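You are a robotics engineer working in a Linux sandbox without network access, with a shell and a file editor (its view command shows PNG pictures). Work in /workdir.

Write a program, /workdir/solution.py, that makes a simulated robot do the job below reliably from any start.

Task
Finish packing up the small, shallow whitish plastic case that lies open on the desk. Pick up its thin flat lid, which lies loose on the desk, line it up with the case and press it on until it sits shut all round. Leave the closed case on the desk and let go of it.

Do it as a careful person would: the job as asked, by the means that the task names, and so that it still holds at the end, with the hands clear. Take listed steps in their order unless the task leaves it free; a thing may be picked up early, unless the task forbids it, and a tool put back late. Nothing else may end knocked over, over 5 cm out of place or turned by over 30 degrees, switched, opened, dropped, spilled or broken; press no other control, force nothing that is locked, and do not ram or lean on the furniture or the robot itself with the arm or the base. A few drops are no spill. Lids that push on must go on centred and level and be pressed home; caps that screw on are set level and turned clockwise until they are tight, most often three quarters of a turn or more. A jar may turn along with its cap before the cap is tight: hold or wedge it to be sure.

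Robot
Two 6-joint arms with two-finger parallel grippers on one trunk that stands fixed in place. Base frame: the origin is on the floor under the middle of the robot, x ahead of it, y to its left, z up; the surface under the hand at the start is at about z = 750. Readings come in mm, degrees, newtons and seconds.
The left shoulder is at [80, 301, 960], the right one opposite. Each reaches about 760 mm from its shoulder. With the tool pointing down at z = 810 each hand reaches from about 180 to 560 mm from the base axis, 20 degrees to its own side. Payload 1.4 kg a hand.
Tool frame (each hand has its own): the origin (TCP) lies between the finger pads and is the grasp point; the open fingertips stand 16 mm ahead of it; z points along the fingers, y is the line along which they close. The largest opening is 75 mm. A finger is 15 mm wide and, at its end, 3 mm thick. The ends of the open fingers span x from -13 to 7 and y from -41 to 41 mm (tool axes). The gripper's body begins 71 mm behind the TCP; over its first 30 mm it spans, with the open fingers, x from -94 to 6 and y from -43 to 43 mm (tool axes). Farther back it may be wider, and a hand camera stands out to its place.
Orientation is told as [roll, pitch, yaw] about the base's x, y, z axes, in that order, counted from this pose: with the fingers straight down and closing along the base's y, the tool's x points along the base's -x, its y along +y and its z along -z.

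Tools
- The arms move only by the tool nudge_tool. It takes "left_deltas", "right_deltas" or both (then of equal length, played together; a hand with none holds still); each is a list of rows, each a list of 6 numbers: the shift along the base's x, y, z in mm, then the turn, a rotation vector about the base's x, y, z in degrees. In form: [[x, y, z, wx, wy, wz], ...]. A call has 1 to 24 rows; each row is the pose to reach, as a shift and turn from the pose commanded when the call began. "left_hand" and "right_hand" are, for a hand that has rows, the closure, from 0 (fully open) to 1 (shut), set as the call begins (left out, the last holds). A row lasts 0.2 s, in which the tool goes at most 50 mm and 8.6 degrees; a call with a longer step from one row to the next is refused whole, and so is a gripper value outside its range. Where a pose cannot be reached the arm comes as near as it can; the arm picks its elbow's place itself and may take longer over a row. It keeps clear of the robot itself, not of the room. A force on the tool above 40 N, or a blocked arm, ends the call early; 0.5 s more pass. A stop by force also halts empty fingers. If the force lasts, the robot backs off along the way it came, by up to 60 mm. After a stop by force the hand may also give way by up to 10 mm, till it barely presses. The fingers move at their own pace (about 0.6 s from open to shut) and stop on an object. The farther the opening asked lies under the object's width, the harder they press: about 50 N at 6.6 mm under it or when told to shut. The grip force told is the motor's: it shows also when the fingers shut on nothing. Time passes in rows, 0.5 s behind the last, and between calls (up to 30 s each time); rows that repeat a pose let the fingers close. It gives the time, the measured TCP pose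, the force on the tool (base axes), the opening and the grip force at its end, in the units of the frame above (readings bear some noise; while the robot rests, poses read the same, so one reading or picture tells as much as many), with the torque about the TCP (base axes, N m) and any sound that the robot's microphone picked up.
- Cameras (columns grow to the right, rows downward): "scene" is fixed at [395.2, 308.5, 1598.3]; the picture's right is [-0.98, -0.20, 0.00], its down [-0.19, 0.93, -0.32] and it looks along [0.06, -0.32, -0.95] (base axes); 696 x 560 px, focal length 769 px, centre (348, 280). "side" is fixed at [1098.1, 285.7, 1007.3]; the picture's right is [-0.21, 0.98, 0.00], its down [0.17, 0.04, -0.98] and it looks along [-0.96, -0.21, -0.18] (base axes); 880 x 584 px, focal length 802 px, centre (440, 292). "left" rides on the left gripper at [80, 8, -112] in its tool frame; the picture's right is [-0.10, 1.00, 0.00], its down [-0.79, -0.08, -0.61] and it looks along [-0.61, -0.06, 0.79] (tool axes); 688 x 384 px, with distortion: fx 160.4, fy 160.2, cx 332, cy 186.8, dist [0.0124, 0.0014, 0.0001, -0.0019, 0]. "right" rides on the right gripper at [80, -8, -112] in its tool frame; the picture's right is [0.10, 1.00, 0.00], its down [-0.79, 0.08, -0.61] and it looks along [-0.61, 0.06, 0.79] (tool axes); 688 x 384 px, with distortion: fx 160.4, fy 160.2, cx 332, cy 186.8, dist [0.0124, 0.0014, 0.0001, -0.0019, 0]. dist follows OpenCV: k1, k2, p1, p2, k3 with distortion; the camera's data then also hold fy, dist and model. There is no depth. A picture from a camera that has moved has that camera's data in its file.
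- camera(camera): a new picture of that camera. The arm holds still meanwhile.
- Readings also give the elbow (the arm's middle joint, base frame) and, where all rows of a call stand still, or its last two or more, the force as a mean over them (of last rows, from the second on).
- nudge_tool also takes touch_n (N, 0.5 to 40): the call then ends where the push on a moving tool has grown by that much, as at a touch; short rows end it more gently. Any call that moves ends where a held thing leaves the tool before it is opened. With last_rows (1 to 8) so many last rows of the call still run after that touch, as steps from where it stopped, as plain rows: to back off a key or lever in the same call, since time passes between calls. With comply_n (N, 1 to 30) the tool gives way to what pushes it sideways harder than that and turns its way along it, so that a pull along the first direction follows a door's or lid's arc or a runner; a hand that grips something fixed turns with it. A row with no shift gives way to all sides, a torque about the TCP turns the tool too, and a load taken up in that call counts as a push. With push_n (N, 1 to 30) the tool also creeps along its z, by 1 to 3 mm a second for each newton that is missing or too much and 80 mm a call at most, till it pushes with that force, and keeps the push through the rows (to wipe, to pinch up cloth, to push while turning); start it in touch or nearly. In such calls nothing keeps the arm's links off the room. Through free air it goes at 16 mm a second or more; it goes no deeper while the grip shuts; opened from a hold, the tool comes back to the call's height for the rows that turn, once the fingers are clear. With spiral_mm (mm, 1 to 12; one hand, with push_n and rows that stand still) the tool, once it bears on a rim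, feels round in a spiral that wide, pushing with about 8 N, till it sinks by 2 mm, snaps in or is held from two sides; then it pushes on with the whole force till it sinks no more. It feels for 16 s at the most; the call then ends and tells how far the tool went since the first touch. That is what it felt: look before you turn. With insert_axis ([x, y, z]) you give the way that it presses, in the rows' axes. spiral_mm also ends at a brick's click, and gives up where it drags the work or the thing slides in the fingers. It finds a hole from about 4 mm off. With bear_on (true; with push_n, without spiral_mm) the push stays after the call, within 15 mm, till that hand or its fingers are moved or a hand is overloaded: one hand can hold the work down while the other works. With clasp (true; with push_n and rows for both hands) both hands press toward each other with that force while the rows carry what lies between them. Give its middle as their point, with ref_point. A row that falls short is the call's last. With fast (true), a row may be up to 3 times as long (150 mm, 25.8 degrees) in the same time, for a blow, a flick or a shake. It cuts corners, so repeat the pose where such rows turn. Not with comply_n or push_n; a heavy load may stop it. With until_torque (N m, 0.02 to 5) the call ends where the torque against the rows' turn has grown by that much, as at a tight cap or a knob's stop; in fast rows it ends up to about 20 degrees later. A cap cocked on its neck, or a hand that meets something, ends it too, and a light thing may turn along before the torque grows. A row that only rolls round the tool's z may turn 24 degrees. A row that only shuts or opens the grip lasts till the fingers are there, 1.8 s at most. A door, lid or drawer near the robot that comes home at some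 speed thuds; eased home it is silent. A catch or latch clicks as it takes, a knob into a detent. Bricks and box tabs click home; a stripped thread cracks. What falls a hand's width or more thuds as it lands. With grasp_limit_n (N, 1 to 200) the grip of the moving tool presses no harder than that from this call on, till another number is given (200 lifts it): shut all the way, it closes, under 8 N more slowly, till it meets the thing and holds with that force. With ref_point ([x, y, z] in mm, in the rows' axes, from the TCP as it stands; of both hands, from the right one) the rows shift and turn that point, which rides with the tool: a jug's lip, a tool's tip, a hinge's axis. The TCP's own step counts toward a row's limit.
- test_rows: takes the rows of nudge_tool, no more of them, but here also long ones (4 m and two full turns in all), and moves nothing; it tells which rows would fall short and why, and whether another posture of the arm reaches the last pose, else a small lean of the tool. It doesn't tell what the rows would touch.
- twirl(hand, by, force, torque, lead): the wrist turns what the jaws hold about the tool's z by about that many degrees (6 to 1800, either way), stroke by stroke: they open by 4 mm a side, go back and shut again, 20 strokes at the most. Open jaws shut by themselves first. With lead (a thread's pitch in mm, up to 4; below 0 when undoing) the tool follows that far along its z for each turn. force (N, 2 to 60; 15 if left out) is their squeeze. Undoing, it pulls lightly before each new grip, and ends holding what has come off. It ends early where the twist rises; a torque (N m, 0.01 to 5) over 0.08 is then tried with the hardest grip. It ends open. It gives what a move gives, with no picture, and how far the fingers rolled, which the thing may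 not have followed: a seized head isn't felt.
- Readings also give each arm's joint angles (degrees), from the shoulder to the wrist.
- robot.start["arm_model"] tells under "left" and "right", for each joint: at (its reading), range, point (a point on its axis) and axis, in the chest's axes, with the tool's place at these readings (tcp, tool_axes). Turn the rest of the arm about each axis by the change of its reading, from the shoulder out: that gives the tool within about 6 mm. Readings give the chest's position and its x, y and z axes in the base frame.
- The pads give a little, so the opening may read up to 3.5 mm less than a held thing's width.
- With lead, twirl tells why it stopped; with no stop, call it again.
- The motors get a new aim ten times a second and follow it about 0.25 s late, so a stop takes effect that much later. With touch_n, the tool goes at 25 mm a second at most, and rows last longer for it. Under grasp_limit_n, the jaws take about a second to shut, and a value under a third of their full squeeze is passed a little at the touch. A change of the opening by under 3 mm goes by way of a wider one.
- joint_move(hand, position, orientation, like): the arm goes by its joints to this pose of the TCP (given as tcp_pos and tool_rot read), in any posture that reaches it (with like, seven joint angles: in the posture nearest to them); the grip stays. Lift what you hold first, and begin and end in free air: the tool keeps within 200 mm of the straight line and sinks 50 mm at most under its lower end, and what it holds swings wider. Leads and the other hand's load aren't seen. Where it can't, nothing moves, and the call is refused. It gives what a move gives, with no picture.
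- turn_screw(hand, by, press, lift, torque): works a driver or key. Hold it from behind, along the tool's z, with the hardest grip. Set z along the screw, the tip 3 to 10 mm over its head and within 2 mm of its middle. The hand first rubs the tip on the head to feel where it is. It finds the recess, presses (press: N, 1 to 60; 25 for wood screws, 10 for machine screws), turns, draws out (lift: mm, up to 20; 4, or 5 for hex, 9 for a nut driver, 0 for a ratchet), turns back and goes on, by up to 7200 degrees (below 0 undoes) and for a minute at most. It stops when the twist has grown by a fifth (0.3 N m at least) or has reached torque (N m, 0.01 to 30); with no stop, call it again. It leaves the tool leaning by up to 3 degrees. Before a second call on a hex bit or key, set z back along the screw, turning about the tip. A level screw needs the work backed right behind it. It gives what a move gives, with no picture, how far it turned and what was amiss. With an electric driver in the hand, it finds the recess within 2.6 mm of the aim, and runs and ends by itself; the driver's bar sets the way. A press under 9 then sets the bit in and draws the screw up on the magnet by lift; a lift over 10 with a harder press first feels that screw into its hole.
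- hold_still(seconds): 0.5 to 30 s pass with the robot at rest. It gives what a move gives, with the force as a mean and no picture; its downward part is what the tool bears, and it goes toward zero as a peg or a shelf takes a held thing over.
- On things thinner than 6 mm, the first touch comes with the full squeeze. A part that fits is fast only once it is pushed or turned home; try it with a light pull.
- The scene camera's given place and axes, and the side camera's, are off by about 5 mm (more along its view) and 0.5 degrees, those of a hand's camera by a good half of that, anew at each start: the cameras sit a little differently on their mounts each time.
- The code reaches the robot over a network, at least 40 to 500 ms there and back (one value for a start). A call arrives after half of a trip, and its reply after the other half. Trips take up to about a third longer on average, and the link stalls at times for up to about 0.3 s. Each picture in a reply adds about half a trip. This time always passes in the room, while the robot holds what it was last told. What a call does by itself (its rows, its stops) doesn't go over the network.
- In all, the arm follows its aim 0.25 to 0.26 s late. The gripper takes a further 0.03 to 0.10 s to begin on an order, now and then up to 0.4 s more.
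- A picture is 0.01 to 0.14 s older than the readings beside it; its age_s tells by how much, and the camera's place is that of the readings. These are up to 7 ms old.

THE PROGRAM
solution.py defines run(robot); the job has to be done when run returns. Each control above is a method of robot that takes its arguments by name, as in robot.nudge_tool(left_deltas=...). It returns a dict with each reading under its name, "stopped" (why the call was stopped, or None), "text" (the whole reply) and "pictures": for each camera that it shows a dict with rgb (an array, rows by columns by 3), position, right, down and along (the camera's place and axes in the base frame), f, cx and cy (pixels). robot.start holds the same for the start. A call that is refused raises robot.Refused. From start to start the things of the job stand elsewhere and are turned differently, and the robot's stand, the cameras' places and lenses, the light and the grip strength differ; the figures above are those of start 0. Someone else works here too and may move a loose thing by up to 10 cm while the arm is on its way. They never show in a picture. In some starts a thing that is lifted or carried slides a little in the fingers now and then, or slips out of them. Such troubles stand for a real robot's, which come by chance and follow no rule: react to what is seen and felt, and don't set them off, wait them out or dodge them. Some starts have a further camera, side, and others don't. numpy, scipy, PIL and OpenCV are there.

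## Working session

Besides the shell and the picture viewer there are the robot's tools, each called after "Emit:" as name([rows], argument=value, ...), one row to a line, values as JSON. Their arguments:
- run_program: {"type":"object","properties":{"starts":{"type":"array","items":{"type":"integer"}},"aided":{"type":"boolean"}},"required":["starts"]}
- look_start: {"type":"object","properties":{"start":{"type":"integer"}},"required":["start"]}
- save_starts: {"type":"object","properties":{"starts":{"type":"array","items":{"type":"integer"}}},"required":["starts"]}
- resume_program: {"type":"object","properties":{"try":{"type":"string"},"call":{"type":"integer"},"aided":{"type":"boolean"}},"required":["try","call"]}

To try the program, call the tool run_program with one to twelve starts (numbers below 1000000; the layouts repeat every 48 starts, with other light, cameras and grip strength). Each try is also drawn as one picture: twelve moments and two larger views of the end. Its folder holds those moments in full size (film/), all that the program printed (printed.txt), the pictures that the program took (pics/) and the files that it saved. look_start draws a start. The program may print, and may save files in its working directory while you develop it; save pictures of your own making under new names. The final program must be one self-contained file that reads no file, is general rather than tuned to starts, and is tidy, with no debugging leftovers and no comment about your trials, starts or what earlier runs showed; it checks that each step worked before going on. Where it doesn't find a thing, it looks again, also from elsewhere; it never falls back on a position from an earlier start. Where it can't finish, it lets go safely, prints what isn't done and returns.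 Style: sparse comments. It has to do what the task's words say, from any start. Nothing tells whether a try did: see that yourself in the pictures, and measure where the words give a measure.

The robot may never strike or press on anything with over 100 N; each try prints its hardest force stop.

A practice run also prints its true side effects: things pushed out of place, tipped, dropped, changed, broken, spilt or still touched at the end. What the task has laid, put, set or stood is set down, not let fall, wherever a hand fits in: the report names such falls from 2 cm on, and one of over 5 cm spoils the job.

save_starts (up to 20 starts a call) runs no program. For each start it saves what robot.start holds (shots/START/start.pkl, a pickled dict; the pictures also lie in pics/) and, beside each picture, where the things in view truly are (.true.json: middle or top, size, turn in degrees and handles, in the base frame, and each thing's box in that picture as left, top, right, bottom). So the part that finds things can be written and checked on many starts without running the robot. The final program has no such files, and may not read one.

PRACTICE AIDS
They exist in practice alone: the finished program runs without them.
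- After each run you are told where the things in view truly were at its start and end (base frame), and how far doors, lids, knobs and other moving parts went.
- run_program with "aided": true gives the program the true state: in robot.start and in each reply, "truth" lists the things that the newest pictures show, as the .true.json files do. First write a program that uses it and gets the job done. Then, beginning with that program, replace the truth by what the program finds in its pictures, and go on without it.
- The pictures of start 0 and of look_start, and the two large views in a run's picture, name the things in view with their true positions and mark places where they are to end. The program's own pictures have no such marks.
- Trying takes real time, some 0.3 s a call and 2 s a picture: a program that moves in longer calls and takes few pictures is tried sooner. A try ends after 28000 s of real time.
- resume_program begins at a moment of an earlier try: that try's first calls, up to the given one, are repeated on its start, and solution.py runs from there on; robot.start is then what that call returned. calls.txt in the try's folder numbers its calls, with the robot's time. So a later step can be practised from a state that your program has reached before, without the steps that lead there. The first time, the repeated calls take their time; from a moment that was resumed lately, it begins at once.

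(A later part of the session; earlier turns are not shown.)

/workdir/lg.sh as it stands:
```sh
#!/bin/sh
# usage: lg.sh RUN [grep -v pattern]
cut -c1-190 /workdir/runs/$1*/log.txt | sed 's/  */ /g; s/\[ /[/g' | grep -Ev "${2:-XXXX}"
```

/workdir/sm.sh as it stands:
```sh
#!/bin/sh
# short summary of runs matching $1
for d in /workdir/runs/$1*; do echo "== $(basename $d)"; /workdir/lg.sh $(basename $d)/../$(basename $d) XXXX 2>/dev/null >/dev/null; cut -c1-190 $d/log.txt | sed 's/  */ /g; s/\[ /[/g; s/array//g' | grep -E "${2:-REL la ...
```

Emit:
run_program(starts=[7,29,34,26], aided=true)

```text
start 7: the program ran to its end; ended at 37 s after 17 calls; force stops 0; side effects: none; picture: runs/039_start7/film.png
truly, at the start (base frame, mm): small plastic case middle [718.0, 52.0, 756.0], turned 66.0 degrees; plastic case lid middle [474.0, -49.0, 752.0], turned -135.0 degrees; pen middle [573.0, -219.0, 755.0], turned -65.0 degrees; stubby screwdriver middle [629.0, -148.0, 766.0], turned -25.0 degrees; computer mouse middle [651.0, -396.0, 769.0], turned -129.0 degrees; right control key middle [709.0, -276.0, 775.0], slid to -0.0 (shut 0.0, open 4.0); menu key middle [723.0, -258.0, 775.0], slid to -0.0 (shut 0.0, open 4.0); function key middle [738.0, -239.0, 775.0], slid to -0.0 (shut 0.0, open 4.0); right shift key middle [732.0, -277.0, 776.0], slid to -0.0 (shut 0.0, open 4.0); cereal bowl middle [530.0, -544.0, 784.0], turned -135.0 degrees; right alt key middle [752.0, -220.0, 775.0], slid to -0.0 (shut 0.0, open 4.0); enter key middle [744.0, -292.0, 776.0], slid to -0.0 (shut 0.0, open 4.0)
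truly, at the end (base frame, mm): small plastic case middle [678.0, 64.0, 756.0], turned 68.0 degrees; stubby screwdriver middle [629.0, -148.0, 766.0], turned -25.0 degrees; plastic case lid middle [474.0, -49.0, 752.0], turned -135.0 degrees; kitchen scale tare button middle [183.0, -572.0, 769.0], slid to -0.0 (shut 0.0, open 2.0); kitchen scale middle [283.0, -594.0, 759.0], turned -135.0 degrees; system key middle [855.0, -89.0, 775.0], slid to -0.0 (shut 0.0, open 4.0); left control key middle [869.0, -70.0, 775.0], slid to -0.0 (shut 0.0, open 4.0); left alt key middle [840.0, -108.0, 775.0], slid to -0.0 (shut 0.0, open 4.0); red wire middle [902.0, -36.0, 762.0]; jack plug middle [921.0, 128.0, 755.0], turned -136.0 degrees; left shift key middle [879.0, -90.0, 776.0], slid to -0.0 (shut 0.0, open 4.0); z key middle [860.0, -114.0, 775.0], slid to -0.0 (shut 0.0, open 4.0); space key middle [796.0, -164.0, 775.0], slid to -0.0 (shut 0.0, open 4.0); x key middle [848.0, -129.0, 775.0], slid to -0.0 (shut 0.0, open 4.0); c key middle [836.0, -144.0, 775.0], slid to -0.0 (shut 0.0, open 4.0); v key middle [824.0, -159.0, 775.0], slid to -0.0 (shut 0.0, open 4.0)
truly, parts that move: right control key slides from 0 (shut) to 4 (open) mm: -0 at the start, -0 to -0 on the way, -0 at the end; menu key slides from 0 (shut) to 4 (open) mm: -0 at the start, -0 to -0 on the way, -0 at the end; function key slides from 0 (shut) to 4 (open) mm: -0 at the start, -0 to -0 on the way, -0 at the end; right shift key slides from 0 (shut) to 4 (open) mm: -0 at the start, -0 to -0 on the way, -0 at the end; right alt key slides from 0 (shut) to 4 (open) mm: -0 at the start, -0 to -0 on the way, -0 at the end; enter key slides from 0 (shut) to 4 (open) mm: -0 at the start, -0 to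 -0 on the way, -0 at the end; kitchen scale tare button slides from 0 (shut) to 2 (open) mm: -0 at the start, -0 to -0 on the way, -0 at the end; dock power button slides from 0 (shut) to 2 (open) mm: -0 at the start, -0 to -0 on the way, -0 at the end

start 29: the program ran to its end; ended at 44 s after 23 calls; force stops 0; side effects: none; picture: runs/039_start29/film.png
truly, at the start (base frame, mm): small plastic case middle [735.0, 58.0, 756.0], turned -106.0 degrees; plastic case lid middle [509.0, -14.0, 752.0], turned -135.0 degrees; pen middle [608.0, -184.0, 755.0], turned -65.0 degrees; stubby screwdriver middle [665.0, -113.0, 766.0], turned -25.0 degrees; computer mouse middle [686.0, -361.0, 769.0], turned -129.0 degrees; right control key middle [744.0, -241.0, 775.0], slid to -0.0 (shut 0.0, open 4.0); menu key middle [759.0, -222.0, 775.0], slid to -0.0 (shut 0.0, open 4.0); cereal bowl middle [566.0, -509.0, 784.0], turned -135.0 degrees; kitchen scale tare button middle [218.0, -537.0, 769.0], slid to -0.0 (shut 0.0, open 2.0); kitchen scale middle [318.0, -559.0, 759.0], turned -135.0 degrees; function key middle [773.0, -203.0, 775.0], slid to -0.0 (shut 0.0, open 4.0); right shift key middle [768.0, -241.0, 776.0], slid to -0.0 (shut 0.0, open 4.0)
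truly, at the end (base frame, mm): small plastic case middle [722.0, 62.0, 756.0], turned -105.0 degrees; stubby screwdriver middle [665.0, -113.0, 766.0], turned -25.0 degrees; system key middle [890.0, -54.0, 775.0], slid to -0.0 (shut 0.0, open 4.0); left alt key middle [876.0, -72.0, 775.0], slid to -0.0 (shut 0.0, open 4.0); left control key middle [905.0, -35.0, 775.0], slid to -0.0 (shut 0.0, open 4.0); kitchen scale tare button middle [218.0, -537.0, 769.0], slid to -0.0 (shut 0.0, open 2.0); kitchen scale middle [318.0, -559.0, 759.0], turned -135.0 degrees; space key middle [832.0, -129.0, 775.0], slid to -0.0 (shut 0.0, open 4.0); z key middle [895.0, -79.0, 775.0], slid to -0.0 (shut 0.0, open 4.0); red wire middle [937.0, -1.0, 762.0]; left shift key middle [914.0, -54.0, 776.0], slid to -0.0 (shut 0.0, open 4.0); x key middle [883.0, -94.0, 775.0], slid to -0.0 (shut 0.0, open 4.0); c key middle [872.0, -108.0, 775.0], slid to -0.0 (shut 0.0, open 4.0); plastic case lid middle [509.0, -14.0, 752.0], turned -135.0 degrees; v key middle [860.0, -123.0, 775.0], slid to -0.0 (shut 0.0, open 4.0); b key middle [848.0, -138.0, 775.0], slid to -0.0 (shut 0.0, open 4.0)
truly, parts that move: right control key slides from 0 (shut) to 4 (open) mm: -0 at the start, -0 to -0 on the way, -0 at the end; menu key slides from 0 (shut) to 4 (open) mm: -0 at the start, -0 to -0 on the way, -0 at the end; kitchen scale tare button slides from 0 (shut) to 2 (open) mm: -0 at the start, -0 to -0 on the way, -0 at the end; function key slides from 0 (shut) to 4 (open) mm: -0 at the start, -0 to -0 on the way, -0 at the end; right shift key slides from 0 (shut) to 4 (open) mm: -0 at the start, -0 to -0 on the way, -0 at the end; dock copy button slides from 0 (shut) to 2 (open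) mm: -0 at the start, -0 to -0 on the way, -0 at the end; dock power button slides from 0 (shut) to 2 (open) mm: -0 at the start, -0 to -0 on the way, -0 at the end; system key slides from 0 (shut) to 4 (open) mm: -0 at the start, -0 to -0 on the way, -0 at the end

start 34: the program ran to its end; ended at 37 s after 17 calls; force stops 0; side effects: none; picture: runs/039_start34/film.png
truly, at the start (base frame, mm): small plastic case middle [714.0, 37.0, 756.0], turned -141.0 degrees; plastic case lid middle [509.0, -14.0, 752.0], turned -135.0 degrees; pen middle [608.0, -184.0, 755.0], turned -65.0 degrees
truly, at the end (base frame, mm): small plastic case middle [675.0, 50.0, 756.0], turned -140.0 degrees; plastic case lid middle [509.0, -14.0, 752.0], turned -135.0 degrees; stubby screwdriver middle [665.0, -113.0, 766.0], turned -25.0 degrees; kitchen scale tare button middle [219.0, -537.0, 769.0], slid to -0.0 (shut 0.0, open 2.0); kitchen scale middle [318.0, -559.0, 759.0], turned -135.0 degrees; pen middle [608.0, -184.0, 755.0], turned -65.0 degrees; left alt key middle [876.0, -72.0, 775.0], slid to -0.0 (shut 0.0, open 4.0); space key middle [832.0, -128.0, 775.0], slid to -0.0 (shut 0.0, open 4.0); system key middle [890.0, -54.0, 775.0], slid to -0.0 (shut 0.0, open 4.0); left control key middle [905.0, -35.0, 775.0], slid to -0.0 (shut 0.0, open 4.0); c key middle [872.0, -108.0, 775.0], slid to -0.0 (shut 0.0, open 4.0); v key middle [860.0, -123.0, 775.0], slid to -0.0 (shut 0.0, open 4.0); x key middle [883.0, -93.0, 775.0], slid to -0.0 (shut 0.0, open 4.0); b key middle [848.0, -138.0, 775.0], slid to -0.0 (shut 0.0, open 4.0); z key middle [895.0, -78.0, 775.0], slid to -0.0 (shut 0.0, open 4.0); right alt key middle [788.0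, -185.0, 775.0], slid to -0.0 (shut 0.0, open 4.0)
truly, parts that move: kitchen scale tare button slides from 0 (shut) to 2 (open) mm: -0 at the start, -0 to -0 on the way, -0 at the end; dock copy button slides from 0 (shut) to 2 (open) mm: -0 at the start, -0 to -0 on the way, -0 at the end; dock power button slides from 0 (shut) to 2 (open) mm: -0 at the start, -0 to -0 on the way, -0 at the end; left alt key slides from 0 (shut) to 4 (open) mm: -0 at the start, -0 to -0 on the way, -0 at the end; system key slides from 0 (shut) to 4 (open) mm: -0 at the start, -0 to -0 on the way, -0 at the end; space key slides from 0 (shut) to 4 (open) mm: -0 at the start, -0 to -0 on the way, -0 at the end; left control key slides from 0 (shut) to 4 (open) mm: -0 at the start, -0 to -0 on the way, -0 at the end; x key slides from 0 (shut) to 4 (open) mm: -0 at the start, -0 to -0 on the way, -0 at the end

start 26: the program ran to its end; ended at 32 s after 17 calls; force stops 0; side effects: none; picture: runs/039_start26/film.png
truly, at the start (base frame, mm): small plastic case middle [735.0, 99.0, 756.0], turned 98.0 degrees; plastic case lid middle [509.0, -14.0, 752.0], turned -135.0 degrees; pen middle [608.0, -184.0, 755.0], turned -65.0 degrees; stubby screwdriver middle [665.0, -113.0, 766.0], turned -25.0 degrees
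truly, at the end (base frame, mm): small plastic case middle [696.0, 113.0, 756.0], turned 97.0 degrees; kitchen scale tare button middle [218.0, -537.0, 769.0], slid to -0.0 (shut 0.0, open 2.0); plastic case lid middle [509.0, -14.0, 752.0], turned -135.0 degrees; kitchen scale middle [318.0, -559.0, 759.0], turned -135.0 degrees; stubby screwdriver middle [665.0, -113.0, 766.0], turned -25.0 degrees; system key middle [890.0, -54.0, 775.0], slid to -0.0 (shut 0.0, open 4.0); left control key middle [905.0, -35.0, 775.0], slid to -0.0 (shut 0.0, open 4.0); left alt key middle [876.0, -72.0, 775.0], slid to -0.0 (shut 0.0, open 4.0); jack plug middle [956.0, 164.0, 755.0], turned -136.0 degrees; red wire middle [937.0, -1.0, 762.0]; space key middle [832.0, -129.0, 775.0], slid to -0.0 (shut 0.0, open 4.0); left shift key middle [914.0, -54.0, 776.0], slid to -0.0 (shut 0.0, open 4.0); z key middle [895.0, -79.0, 775.0], slid to -0.0 (shut 0.0, open 4.0); x key middle [883.0, -94.0, 775.0], slid to -0.0 (shut 0.0, open 4.0); c key middle [872.0, -108.0, 775.0], slid to -0.0 (shut 0.0, open 4.0); v key middle [860.0, -123.0, 775.0], slid to -0.0 (shut 0.0, open 4.0)
truly, parts that move: kitchen scale tare button slides from 0 (shut) to 2 (open) mm: -0 at the start, -0 to -0 on the way, -0 at the end; dock copy button slides from 0 (shut) to 2 (open) mm: -0 at the start, -0 to -0 on the way, -0 at the end; dock power button slides from 0 (shut) to 2 (open) mm: -0 at the start, -0 to -0 on the way, -0 at the end; system key slides from 0 (shut) to 4 (open) mm: -0 at the start, -0 to -0 on the way, -0 at the end; left control key slides from 0 (shut) to 4 (open) mm: -0 at the start, -0 to -0 on the way, -0 at the end; left alt key slides from 0 (shut) to 4 (open) mm: -0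 at the start, -0 to -0 on the way, -0 at the end; left shift key slides from 0 (shut) to 4 (open) mm: -0 at the start, -0 to -0 on the way, -0 at the end; z key slides from 0 (shut) to 4 (open) mm: -0 at the start, -0 to -0 on the way, -0 at the end
```

```bash
cd /workdir; ./sm.sh 039 'down|TRUTH|RIGHT|sight' | awk '/==|TRUTH|RIGHT|down/{print;f=/down/||f;if(/==/)f=0;next} f' | cut -c1-70
```

```text
== 039_start26
 down [4. 0.2 2.6 -0.1 -0.9 0.2] 56
 TRUTH [([737.0, 99.0, 756.0], 97.0, 0), ([509.0, -14.0, 752.0], -135.
 TRUTH [([696.0, 113.0, 756.0], 98.0, 0), ([509.0, -14.0, 752.0], -135
 sight case rough 0.96 q 1.0 [707.9 116.9 761.8] [-0. -0.2 95.6]
 TRUTH [([696.0, 113.0, 756.0], 97.0, 0), ([509.0, -14.0, 752.0], -135
== 039_start29
 down [4.1 -1.3 3.9 -0.5 -1. -0.1] 60
 TRUTH [([737.0, 57.0, 756.0], -106.0, 0), ([509.0, -14.0, 752.0], -13
 TRUTH [([701.0, 67.0, 767.0], -105.0, 90), ([509.0, -14.0, 752.0], -1
 sight case rough 0.35 q 0.58 [729.6 73.9 745.9] [7.9 -8.5 101.4]
 sight case rough 0.38 q 0.62 [685. 68.5 763. ] [6.9 2.5 83.6]
RIGHTING
 TRUTH [([722.0, 62.0, 756.0], -105.0, 0), ([509.0, -14.0, 752.0], -13
 TRUTH [([722.0, 62.0, 756.0], -105.0, 0), ([509.0, -14.0, 752.0], -13
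== 039_start34
 down [4.3 -1.7 4.4 -0.3 -1.3 -0. ] 60
 TRUTH [([717.0, 36.0, 756.0], -141.0, 0), ([509.0, -14.0, 752.0], -13
 TRUTH [([675.0, 50.0, 756.0], -140.0, 0), ([509.0, -14.0, 752.0], -13
 sight case rough 0.81 q 0.93 [683.8 50.9 761.2] [-0.3 -0.1 39.3]
 TRUTH [([675.0, 50.0, 756.0], -140.0, 0), ([509.0, -14.0, 752.0], -13
== 039_start7
 down [2.3 -0.6 1.4 -0.3 -0.7 0.2] 56
 TRUTH [([719.0, 52.0, 756.0], 66.0, 0)]
 TRUTH [([678.0, 64.0, 756.0], 68.0, 0), ([474.0, -49.0, 752.0], -135.
 sight case rough 0.95 q 1.0 [674.6 63.3 762.5] [0.1 -0. 68.6]
 TRUTH [([678.0, 64.0, 756.0], 68.0, 0), ([474.0, -49.0, 752.0], -135.
```

```bash
cd /workdir && cat build.sh && ./build.sh dev && wc -l solution.py p1.py p2.py p3.py && cat p1.py
```

```text
#!/bin/sh
cd /workdir
if [ "$1" = final ]; then cat p1.py p2.py p3.py | grep -v '#D$' > solution.py; else cat p1.py p2.py p3.py dev.py > solution.py; fi
cat p1.py p2.py p3.py | grep -v '#D$' > sol.py
  1181 solution.py
   300 p1.py
   225 p2.py
   625 p3.py
  2331 total
"""Closes the small plastic case: brings it within easy reach, sets the lid on level and presses it home."""
import re
from collections import namedtuple

import cv2
import numpy as np
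from scipy.ndimage import map_coordinates
from scipy.optimize import least_squares
from scipy.spatial.transform import Rotation
from scipy.special import ndtr

# Lengths are in mm, angles in degrees. A thing's pose is that of the middle of its top, x along its length.
Shape = namedtuple("Shape", "name length width height wall")
LID = Shape("lid", 60.0, 36.0, 5.0, 0.0)
CASE = Shape("case", 56.0, 34.0, 12.0, 2.0)
DESK = 750.0
UP = np.array([0.0, 0.0, 1.0])
ALL_YAWS = range(0, 180, 5)


class Setback(Exception):
    """A step did not work; the scene has to be looked at anew."""


# ---------------------------------------------------------------- geometry

def pose(p=(0, 0, 0), w=(0, 0, 0)):
    p, w = np.broadcast_arrays(np.asarray(p, float), np.asarray(w, float))
    T = np.zeros(p.shape[:-1] + (4, 4))
    T[..., :3, :3] = Rotation.from_rotvec(np.radians(w).reshape(-1, 3)).as_matrix().reshape(p.shape + (3,))
    T[..., :3, 3] = p
    T[..., 3, 3] = 1
    return T


def vec(*parts):
    return np.stack(np.broadcast_arrays(*parts), -1).astype(float)


def grid(*axes):
    return vec(*np.meshgrid(*axes, indexing="ij")).reshape(-1, len(axes))


def place(T):
    return T[..., :3, 3]


def turn(T):
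    R = T[..., :3, :3]
    return np.degrees(Rotation.from_matrix(R.reshape(-1, 3, 3)).as_rotvec()).reshape(R.shape[:-1])


def heading(T):
    return np.degrees(np.arctan2(T[..., 1, 0], T[..., 0, 0]))


def wrap(angle, period=360):
    return (angle + period / 2) % period - period / 2


def apart(A, B):
    return np.linalg.norm((place(A) - place(B))[..., :2], axis=-1)


def apply(T, points):
    return points @ np.swapaxes(T[..., :3, :3], -1, -2) + T[..., None, :3, 3]


def between(A, B):
    """Shift and rotation vector, in the base's axes, that lead from A to B."""
    return np.concatenate([place(B) - place(A), turn(B @ np.linalg.inv(A))], -1)


def moved(T, step):
    step = np.asarray(step, float)
    out = pose(w=step[..., 3:]) @ T
    out[..., :3, 3] = place(T) + step[..., :3]
    return out


def raised(T, height):
    return pose(vec(0, 0, height)) @ T


def lying(shape, x, y, yaw):
    return pose(vec(x, y, DESK + shape.height), vec(0, 0, yaw))


def flat(shape, T):
    return lying(shape, *place(T)[:2], heading(T))


def slope(T):
    return np.degrees(np.arccos(np.clip(T[..., 2, 2], -1, 1)))


def corners(shape, margin=0.0):
    x, y = shape.length / 2 + margin, shape.width / 2 + margin
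    return grid([-x, x], [-y, y], [0, -shape.height])


def outline(shape, step=4):
    """Points round the top (along the middle of the rim, if there is one) and their outward normals."""
    points, normals = [], []
    for normal in vec([1, -1, 0, 0], [0, 0, 1, -1], 0):
        size, run = (shape.length, shape.width) if normal[0] else (shape.width, shape.length)
        count = int((run - 2 * shape.wall - 3) // step)
        for s in (np.arange(count) - (count - 1) / 2) * step:
            points.append(normal * (size - shape.wall) / 2 + np.cross(UP, normal) * s)
            normals.append(normal)
    return np.array(points), np.array(normals)


# ---------------------------------------------------------------- vision

PATCH = vec(*np.meshgrid(np.arange(-26, 27), np.arange(-14, 15)), 0)


def contrast(shape, inside, middle, outside, from_outside):
    """About 1 on a rim that is brighter than the wall in view, or on a bright plate's edge; else 0 or less."""
    bright, dark = (middle, outside if from_outside else inside) if shape.wall else (inside, outside)
    return np.tanh((bright - dark) / (0.06 * (bright + dark) + 3))


class View:
    def __init__(self, picture, correction=np.eye(4)):
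        self.rgb = picture["rgb"].astype(np.float32)
        self.white = np.maximum(1.3 * self.rgb[..., 2] - 0.3 * self.rgb[..., 0], 0)
        axes = np.array([picture["right"], picture["down"], picture["along"]]).T
        self.pose = correction @ pose(picture["position"], turn(axes))
        self.focal = np.array([picture["f"], picture.get("fy", picture["f"])])
        self.centre = np.array([picture["cx"], picture["cy"]])
        self.dist = picture.get("dist", np.zeros(5))

    def project(self, points):
        q = (points - place(self.pose)) @ self.pose[:3, :3]
        x, y = (np.clip(q[..., i] / np.maximum(q[..., 2], 1e-3), -5, 5) for i in (0, 1))
        k1, k2, p1, p2, k3 = self.dist
        r = x * x + y * y
        return self.centre + self.focal * vec(x * k + 2 * p1 * x * y + p2 * (r + 2 * x * x),
                                              y * k + p1 * (r + 2 * y * y) + 2 * p2 * x * y)

    def sample(self, points, image):
        uv = self.project(points).astype(np.float32)
        return cv2.remap(image, uv[..., 0], uv[..., 1], cv2.INTER_LINEAR)

    def uncovered(self, points, covers):
        seen = np.ones(len(points), bool)
        for cover in covers:
            hull = cv2.convexHull(self.project(cover).astype(np.float32))
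            seen &= [cv2.pointPolygonTest(hull, tuple(uv), True) < -3 for uv in self.project(points).tolist()]
        return seen

    def sweep(self, shape, frame, radius, yaws=ALL_YAWS, count=1):
        """The likeliest poses of the shape in the frame's x-y plane, with their merits up to 1."""
        half = int(radius + shape.length * 0.6)
        span = np.arange(-half, half + 1.0)
        plan = self.sample(apply(frame, vec(span, span[:, None], 0)), self.white)
        beyond = np.hypot(span, span[:, None]) > radius
        reach = 3 if shape.wall else 2
        found = []
        for yaw in yaws:
            turned = cv2.warpAffine(plan, cv2.getRotationMatrix2D((half, half), float(yaw), 1), plan.shape)
            eye = place(np.linalg.inv(frame @ pose(w=UP * yaw)) @ self.pose)
            total, worst = 0, 1
            for axis, size, run in ((1, shape.length, shape.width), (0, shape.width, shape.length)):
                order = 1 if axis else -1
                along, across = (1, int(run) - 7)[::order], (3, 1)[::order]
                image = cv2.blur(turned, across)
                for sign in (1, -1):
                    inside, outside = np.roll(image, sign * reach, axis), np.roll(image, -sign * reach, axis)
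                    edge = cv2.blur(contrast(shape, inside, image, outside, sign * eye[1 - axis] > size / 2), along)
                    edge = cv2.dilate(edge, np.ones(across[::-1], np.uint8))
                    edge = np.roll(edge, -sign * int((size - shape.wall) / 2), axis)
                    total, worst = total + edge, np.minimum(worst, edge)
            merit = (total / 4 + worst) / 2
            merit[beyond] = -1
            for _ in range(count):
                _, best, _, (u, v) = cv2.minMaxLoc(cv2.GaussianBlur(merit, (3, 3), 0.5))
                cv2.circle(merit, (u, v), 20, -1, -1)
                found.append((best, frame @ pose(w=UP * yaw) @ pose([u - half, v - half, 0])))
        kept = []
        for merit, T in sorted(found, key=lambda f: -f[0]):
            if all(apart(T, other) > 20 for _, other in kept):
                kept.append((merit, T))
        return kept[:count]

    def sweeps(self, shape, frames, radius, yaws=range(-12, 13, 4)):
        return sorted((self.sweep(shape, frame, radius, yaws)[0] for frame in frames), key=lambda f: -f[0])

    def edges(self, shape, T, points, normals, reach):
        """Where the outline really runs near the points: pixels, unit normals and weights."""
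        uv = self.project(apply(T, points))
        along = self.project(apply(T, points + np.cross(UP, normals))) - uv
        across = along[:, ::-1] * [1, -1] / np.linalg.norm(along, axis=1, keepdims=True)
        scale = ((self.project(apply(T, points + normals)) - uv) * across).sum(1)
        across *= np.sign(scale)[:, None]
        offsets = np.arange(-reach - 3, reach + 3.01, 0.1)
        at = (uv[:, None, None] + offsets[:, None, None] * across[:, None, None]
              + np.linspace(-1.5, 1.5, 4)[:, None] * along[:, None, None])
        profiles = map_coordinates(self.white, [at[..., 1], at[..., 0]], order=3, mode="nearest").mean(2)
        windows = np.lib.stride_tricks.sliding_window_view(profiles, 61, axis=1)
        d = np.linspace(-3, 3, 61)
        shifts, weights = [], []
        facing_eye = ((place(np.linalg.inv(T) @ self.pose) - points) * normals).sum(1) > 0
        for window, px, from_outside in zip(windows, np.abs(scale), facing_eye):
            if shape.wall:
                a, b = ndtr((d + px * shape.wall / 2) / 0.8), ndtr((d - px * shape.wall / 2) / 0.8)
                basis = vec(1 - a, a - b, b)
                levels = window @ np.linalg.pinv(basis).T
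                ridge = a - b - (a - b).mean()
                first = max(0, (window @ ridge).argmax() - 10)
                best = first + ((window - levels @ basis.T) ** 2).sum(1)[first:first + 21].argmin()
                levels = levels[best]
            else:
                best = (window[:, 25] - window[:, 35]).argmax()
                levels = window[best, [15, 30, 45]]
            shifts.append(offsets[best + 30])
            weights.append(np.clip(contrast(shape, *np.maximum(levels, 0), from_outside), 0, 1))
        return uv + np.array(shifts)[:, None] * across, across, np.array(weights)

    def fit(self, shape, start, spread, prior=None, covers=(), reaches=(3, 2, 1.5, 1)):
        """Refines a pose; spread tells how far it may lie from the prior, in the thing's own axes."""
        prior = start if prior is None else prior
        every, outward = outline(shape)
        offset = np.linalg.inv(prior) @ start
        x = np.r_[place(offset), turn(offset)]
        for reach in reaches:
            T = prior @ pose(x[:3], x[3:])
            seen = self.uncovered(apply(T, every), covers)
            if seen.sum() < 6:
                return T, 0.0
            pixels, across, weights = self.edges(shape, T, every[seen], outward[seen], reach)

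            def misfit(x):
                error = self.project(apply(prior @ pose(x[:3], x[3:]), every[seen])) - pixels
                return (error * across).sum(1)

            x = x + least_squares(lambda dx: np.r_[misfit(x + dx) * weights, 0.3 * (x + dx) / spread], np.zeros(6),
                                  loss="soft_l1", f_scale=0.3, ftol=1e-4).x
        return prior @ pose(x[:3], x[3:]), float(np.mean(weights * (np.abs(misfit(x)) < 0.7)))

    def unevenness(self, T):
        """How far the brightness within a lid's outline departs from smooth shading."""
        x, y, _ = np.moveaxis(PATCH, -1, 0)
        patch = self.sample(apply(T, PATCH), self.white)
        smooth = vec(1, x, y, x * x, x * y, y * y)
        rest = patch - smooth @ np.linalg.lstsq(smooth.reshape(-1, 6), patch.ravel(), rcond=None)[0]
        return cv2.GaussianBlur(rest, (0, 0), 0.8).std() / (patch.mean() + 1)

    def pale(self, T):
        patch = self.sample(apply(T, PATCH), self.rgb)
        return np.percentile(patch.min(-1) / (patch.max(-1) + 1), 30) > 0.62

    def things(self, frame, radius):
        """The lid and the open case, as far as they show within radius of the frame."""
        found = {}
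        for merit, T in self.sweep(LID, frame, radius, count=4):
            if merit > 0.8 and self.pale(T):
                rim, case = self.sweep(CASE, raised(T, CASE.height - LID.height), 16, range(-6, 7, 3))[0]
                if rim + 8 * min(self.unevenness(T), 0.04) > 0.72:
                    found.setdefault(CASE, case)
                elif merit > 0.88:
                    found.setdefault(LID, T)
        return found


class DeskMap:
    """How much room there is at each place of the desk, told by its colour in the scene picture."""
    CELL = 2.0

    def __init__(self, view, things):
        self.origin = np.array([150.0, -450.0])
        self.things = things
        self.cells = vec(*np.meshgrid(np.arange(150, 900, self.CELL), np.arange(-450, 450, self.CELL),
                                      indexing="ij"), DESK)
        r, g, b = np.log(cv2.GaussianBlur(view.sample(self.cells, view.rgb), (0, 0), 2) + 8).transpose(2, 0, 1)
        colour = vec(r - b, g - (r + b) / 2, (r + g + b) / 3)
        nearest = np.min([np.linalg.norm(self.cells - place(T), axis=-1) for T in things.values()], 0)
        shown = view.sample(self.cells, np.ones_like(view.white)) > 0.99
        ring = shown & (nearest > 45) & (nearest < 75)
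        usual = np.median(colour[ring if ring.any() else shown], 0)
        bare = (np.abs(colour - usual) < [0.11, 0.035, 0.6]).all(-1).astype(np.uint8)
        _, labels = cv2.connectedComponents(cv2.medianBlur(bare, 7))
        self.bare = labels == 1 + np.bincount(labels.ravel(), minlength=2)[1:].argmax()
        hull = cv2.fillConvexPoly(np.zeros_like(bare), cv2.convexHull(np.argwhere(self.bare)[:, ::-1]), 1)
        self.desk = cv2.erode(hull, np.ones((9, 9), np.uint8)) > 0

    def distance(self, points, ignored, edge_too):
        """From the points to the nearest thing on the desk but the ignored ones, or to the desk's edge."""
        blocked = self.desk & ~self.bare
        for shape in ignored:
            local = apply(np.linalg.inv(self.things[shape]), self.cells)
            blocked &= (np.abs(local[..., :2]) > [shape.length / 2 + 14, shape.width / 2 + 14]).any(-1)
        if edge_too:
            blocked |= ~self.desk
        room = cv2.distanceTransform((~blocked).astype(np.uint8), cv2.DIST_L2, 5) * self.CELL
        index = np.moveaxis((points[..., :2] - self.origin) / self.CELL, -1, 0)
        return map_coordinates(room, index.reshape(2, -1), order=0, mode="nearest").reshape(index.shape[1:])
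```

```bash
cd /workdir && cat p2.py
```

```text
# ---------------------------------------------------------------- arms

TIP = np.array([5.0, 0.0, 16.0])
FINGERS_DOWN = pose(w=(0, 180, 0))
WIDEST = 75.0
JOINT_STIFFNESS = np.array([80.0, 80.0, 80.0, 10.0, 10.0, 10.0])  # N m / rad
JOINT_FRICTION = np.array([0.2, 0.75, 0.35, 0.35, 0.3, 0.3])  # how far each joint trails its command
LEAST_ELBOW_BEND = 28.0


def aim(azimuth, tilt, roll=0):
    """Hand turned to the azimuth, its fingers leaning that way by tilt."""
    return pose(w=vec(0, 0, azimuth)) @ pose(w=vec(0, -tilt, 0)) @ pose(w=vec(0, 0, roll)) @ FINGERS_DOWN


def line(poses, pace, turning=None):
    """The poses, with more between them so that no step is longer than pace or turns by more than turning."""
    turning = turning or min(6, pace / 1.5)
    rows = poses[:1]
    for goal in poses[1:]:
        step = between(rows[-1], goal)
        count = int(max(np.linalg.norm(step[:3]) / pace, np.linalg.norm(step[3:]) / turning)) + 1
        rows += list(moved(rows[-1], np.linspace(0, 1, count + 1)[1:, None] * step))
    return np.array(rows)


def damped_step(J, error):
    return np.degrees(np.linalg.solve(J @ np.swapaxes(J, -1, -2) + 100 * np.eye(6), J @ error[..., None]))[..., 0]


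class Link:
    def __init__(self, robot):
        self.robot = robot
        self.state = robot.start
        self.snapped = False

    def call(self, name, **arguments):
        try:
            reply = getattr(self.robot, name)(**arguments)
        except self.robot.Refused as refusal:
            raise Setback(f"{name} was refused: {refusal}")
        self.state = {**self.state, **reply}
        for sound in re.findall("snap|pop", str(reply.get("heard"))):
            self.snapped = sound == "snap"
        dbg_call(name, arguments, self.state)  #D
        return reply


class Arm:
    """Hand poses are those of the point between the fingertips, corrected by what the hand's camera saw."""

    def __init__(self, link, side):
        self.link, self.side = link, side
        model = link.state["arm_model"][side]
        chest = pose(link.state["chest position"], turn(np.array(link.state["chest axes"]).T))
        self.used = np.linalg.norm(model["axis"], axis=1) > 0.5
        self.axes = np.array(model["axis"])[self.used] @ chest[:3, :3].T
        self.axes /= np.linalg.norm(self.axes, axis=1, keepdims=True)
        self.pivots = apply(chest, np.array(model["point"])[self.used])
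        self.zero = np.array(model["at"])[self.used]
        self.limits = np.array(model["range"])[self.used].T + [[2], [-2]]
        self.limits[0, 2] = LEAST_ELBOW_BEND
        self.home = chest @ pose(model["tcp"], turn(np.array(model["tool_axes"]).T)) @ pose(TIP)
        outward = 35 if side == "left" else -35
        self.rest = pose([*self.pivots[0, :2], DESK + 190], UP * outward) @ pose([260, 0, 0]) @ aim(0, 5)
        self.command = self.reading
        self.lean = np.eye(4)
        self.rise = 0.0
        self.failures = 0

    def read(self, name):
        return self.link.state[f"{self.side}_{name}"]

    @property
    def reading(self):
        angles = Rotation.from_euler("xyz", self.read("tool_rot"), degrees=True).as_rotvec()
        return pose(self.read("tcp_pos"), np.degrees(angles)) @ FINGERS_DOWN @ pose(TIP)

    @property
    def hand(self):
        return raised(self.reading, self.rise) @ self.lean

    def as_read(self, T):
        return raised(T, -self.rise) @ np.linalg.inv(self.lean)

    def view(self):
        picture = self.link.call("camera", camera=self.side)["pictures"][self.side]
        return View(picture, self.hand @ np.linalg.inv(self.reading))

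    def believes(self, shape, seen):
        """Whether the readings can be so far off that the thing seen lies on the desk."""
        uncorrected = self.reading @ np.linalg.inv(self.hand) @ seen
        return slope(uncorrected) < 12 and abs(place(uncorrected)[2] - DESK - shape.height) < 32

    def learn(self, shape, seen):
        """Corrects the hand's pose so that the thing seen lies level on the desk, and returns its pose."""
        hand = self.hand
        relative = np.linalg.inv(hand) @ seen
        axis = np.cross(seen[:3, 2], UP)
        hand = moved(hand, np.r_[0, 0, 0, np.degrees(axis)])
        self.lean = pose(w=turn(np.linalg.inv(self.reading) @ hand))
        self.rise += DESK + shape.height - place(hand @ relative)[2]
        return self.hand @ relative

    def forward(self, q):
        T, axes, pivots = np.broadcast_to(np.eye(4), q.shape[:-1] + (4, 4)), [], []
        for axis, pivot, angle in zip(self.axes, self.pivots, np.moveaxis(q - self.zero, -1, 0)):
            axes.append(T[..., :3, :3] @ axis)
            pivots.append(T[..., :3, :3] @ pivot + place(T))
            T = T @ pose(pivot, axis * angle[..., None]) @ pose(-pivot)
        T, axes = T @ self.home, np.stack(axes, -2)
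        return T, np.cross(axes, place(T)[..., None, :] - np.stack(pivots, -2)), axes

    def inverse(self, T, rounds=60):
        q = np.zeros(T.shape[:-2] + (6,)) + self.zero
        for _ in range(rounds):
            at, shifts, axes = self.forward(q)
            error = between(at, T) * np.repeat([1, np.radians(200)], 3)
            if np.abs(error).max() < 0.01:
                break
            J = np.concatenate([shifts, 200 * axes], -1)
            step = damped_step(J, error)
            stopped = np.where(step > 0, q >= self.limits[1], q <= self.limits[0])
            if stopped.any():
                step = damped_step(J * ~stopped[..., None], error)
            step /= np.maximum(1, np.abs(step).max(-1, keepdims=True) / 20)
            q = np.clip(q + step, *self.limits)
        return q, np.linalg.norm(error, axis=-1)

    def bearing(self, T):
        x, y, _ = np.moveaxis(place(T) - self.pivots[0], -1, 0)
        return np.degrees(np.arctan2(y, x))

    def askew(self, T):
        """Angle between the way the hand faces and the arm's own direction."""
        return np.abs(wrap(np.degrees(np.arctan2(-T[..., 0, 1], T[..., 1, 1])) - self.bearing(T)))

    def outward(self, T, distance):
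        return pose(place(pose(w=vec(0, 0, self.bearing(T))) @ pose([distance, 0, 0]))) @ T

    def reaches(self, T, margin, most_askew=100):
        fits = np.array(self.askew(T) < most_askew)
        if fits.any():
            fits[fits] = self.inverse(self.outward(self.as_read(T), margin)[fits], 20)[1] < 1
        return fits

    def play(self, rows, opening=None, **options):
        if opening is not None:
            options[f"{self.side}_hand"] = float(np.clip(1 - opening / WIDEST, 0, 1))
        q, errors = self.inverse(np.array(rows))
        if errors.max() > 15 or np.abs(np.diff(q, axis=0, prepend=self.inverse(self.command)[0][None])).max() > 45:
            self.failures += 1
            raise Setback(f"the {self.side} arm does not reach")
        rows = line([self.command, *self.forward(q)[0]], 44, 7.5)[1:]
        for first in range(0, len(rows), 24):
            part = rows[first:first + 24]
            options[f"{self.side}_deltas"] = between(self.command @ pose(-TIP), part @ pose(-TIP)).tolist()
            reply = self.link.call("nudge_tool", **options)
            self.command = part[-1]
            dbg_arm(self)  #D
            if reply["stopped"]:
                self.command = self.reading
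                raise Setback(f"the {self.side} arm was stopped: {reply['stopped']}")

    def move(self, *targets):
        rows = list(line([self.command, *map(self.as_read, targets)], 25))
        self.play(rows[1:] + rows[-1:])

    def guide(self, *targets, pace=8, push=0.0):
        """An exact move: the command leads each joint by its friction, and by enough to push straight down."""
        q = self.inverse(line([self.reading, *map(self.as_read, targets)], pace))[0]
        lead = self.inverse(self.command)[0] - q[0]
        rows = []
        for at, step in zip(q[1:], np.diff(q, axis=0)):
            lead = np.clip(np.clip(lead, -JOINT_FRICTION, JOINT_FRICTION) + 6 * step, -JOINT_FRICTION, JOINT_FRICTION)
            rows.append(self.forward(at + lead + self.windup(at, push))[0])
        self.play(rows + rows[-1:])

    def touch_down(self, target):
        """Lowers the hand until something holds it up, and tells how far above the target that is."""
        for depth in (6, 12, 18):
            self.guide(raised(target, -depth), pace=5)
            height = place(self.hand)[2] - place(target)[2]
            if height > 3 - depth:
                break
        return height

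    def windup(self, q, force):
        return np.degrees(self.forward(q)[1] @ (-force * UP) / 1000 / JOINT_STIFFNESS)

    def push_down(self, touching, force):
        q = self.inverse(touching)[0]
        self.move_joints(q + self.windup(q, force), least=5)

    def move_joints(self, q, least=1, **options):
        start = self.inverse(self.command)[0]
        path = self.forward(np.linspace(start, q, 21))[0]
        steps = between(path[:-1], path[1:])
        busiest = max(np.linalg.norm(steps[:, :3], axis=1).max() / 40, np.linalg.norm(steps[:, 3:], axis=1).max() / 7)
        rows = list(self.forward(np.linspace(start, q, max(least, int(20 * busiest) + 1) + 1)[1:])[0])
        self.play(rows + rows[-1:], **options)

    def aloft(self, T):
        height = max(0, DESK + 115 - place(T)[2])
        return self.outward(raised(T, height), -0.5 * height)

    def travel(self, target, **options):
        """A long move with an empty hand, well above the desk."""
        if place(self.hand)[2] < DESK + 100:
            self.move(self.aloft(self.hand))
        self.move_joints(self.inverse(self.as_read(self.aloft(target)))[0], **options)
        if place(target)[2] < DESK + 115:
            self.move(target)

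    def park(self):
        if np.linalg.norm(between(self.command, self.as_read(self.rest))) > 15:
            self.travel(self.rest)
        if np.linalg.norm(between(self.command, self.reading)) > 9:
            self.command = self.reading
            self.move(self.rest)

    def set_fingers(self, opening, **options):
        self.play([self.command] * 3, opening, **options)
```

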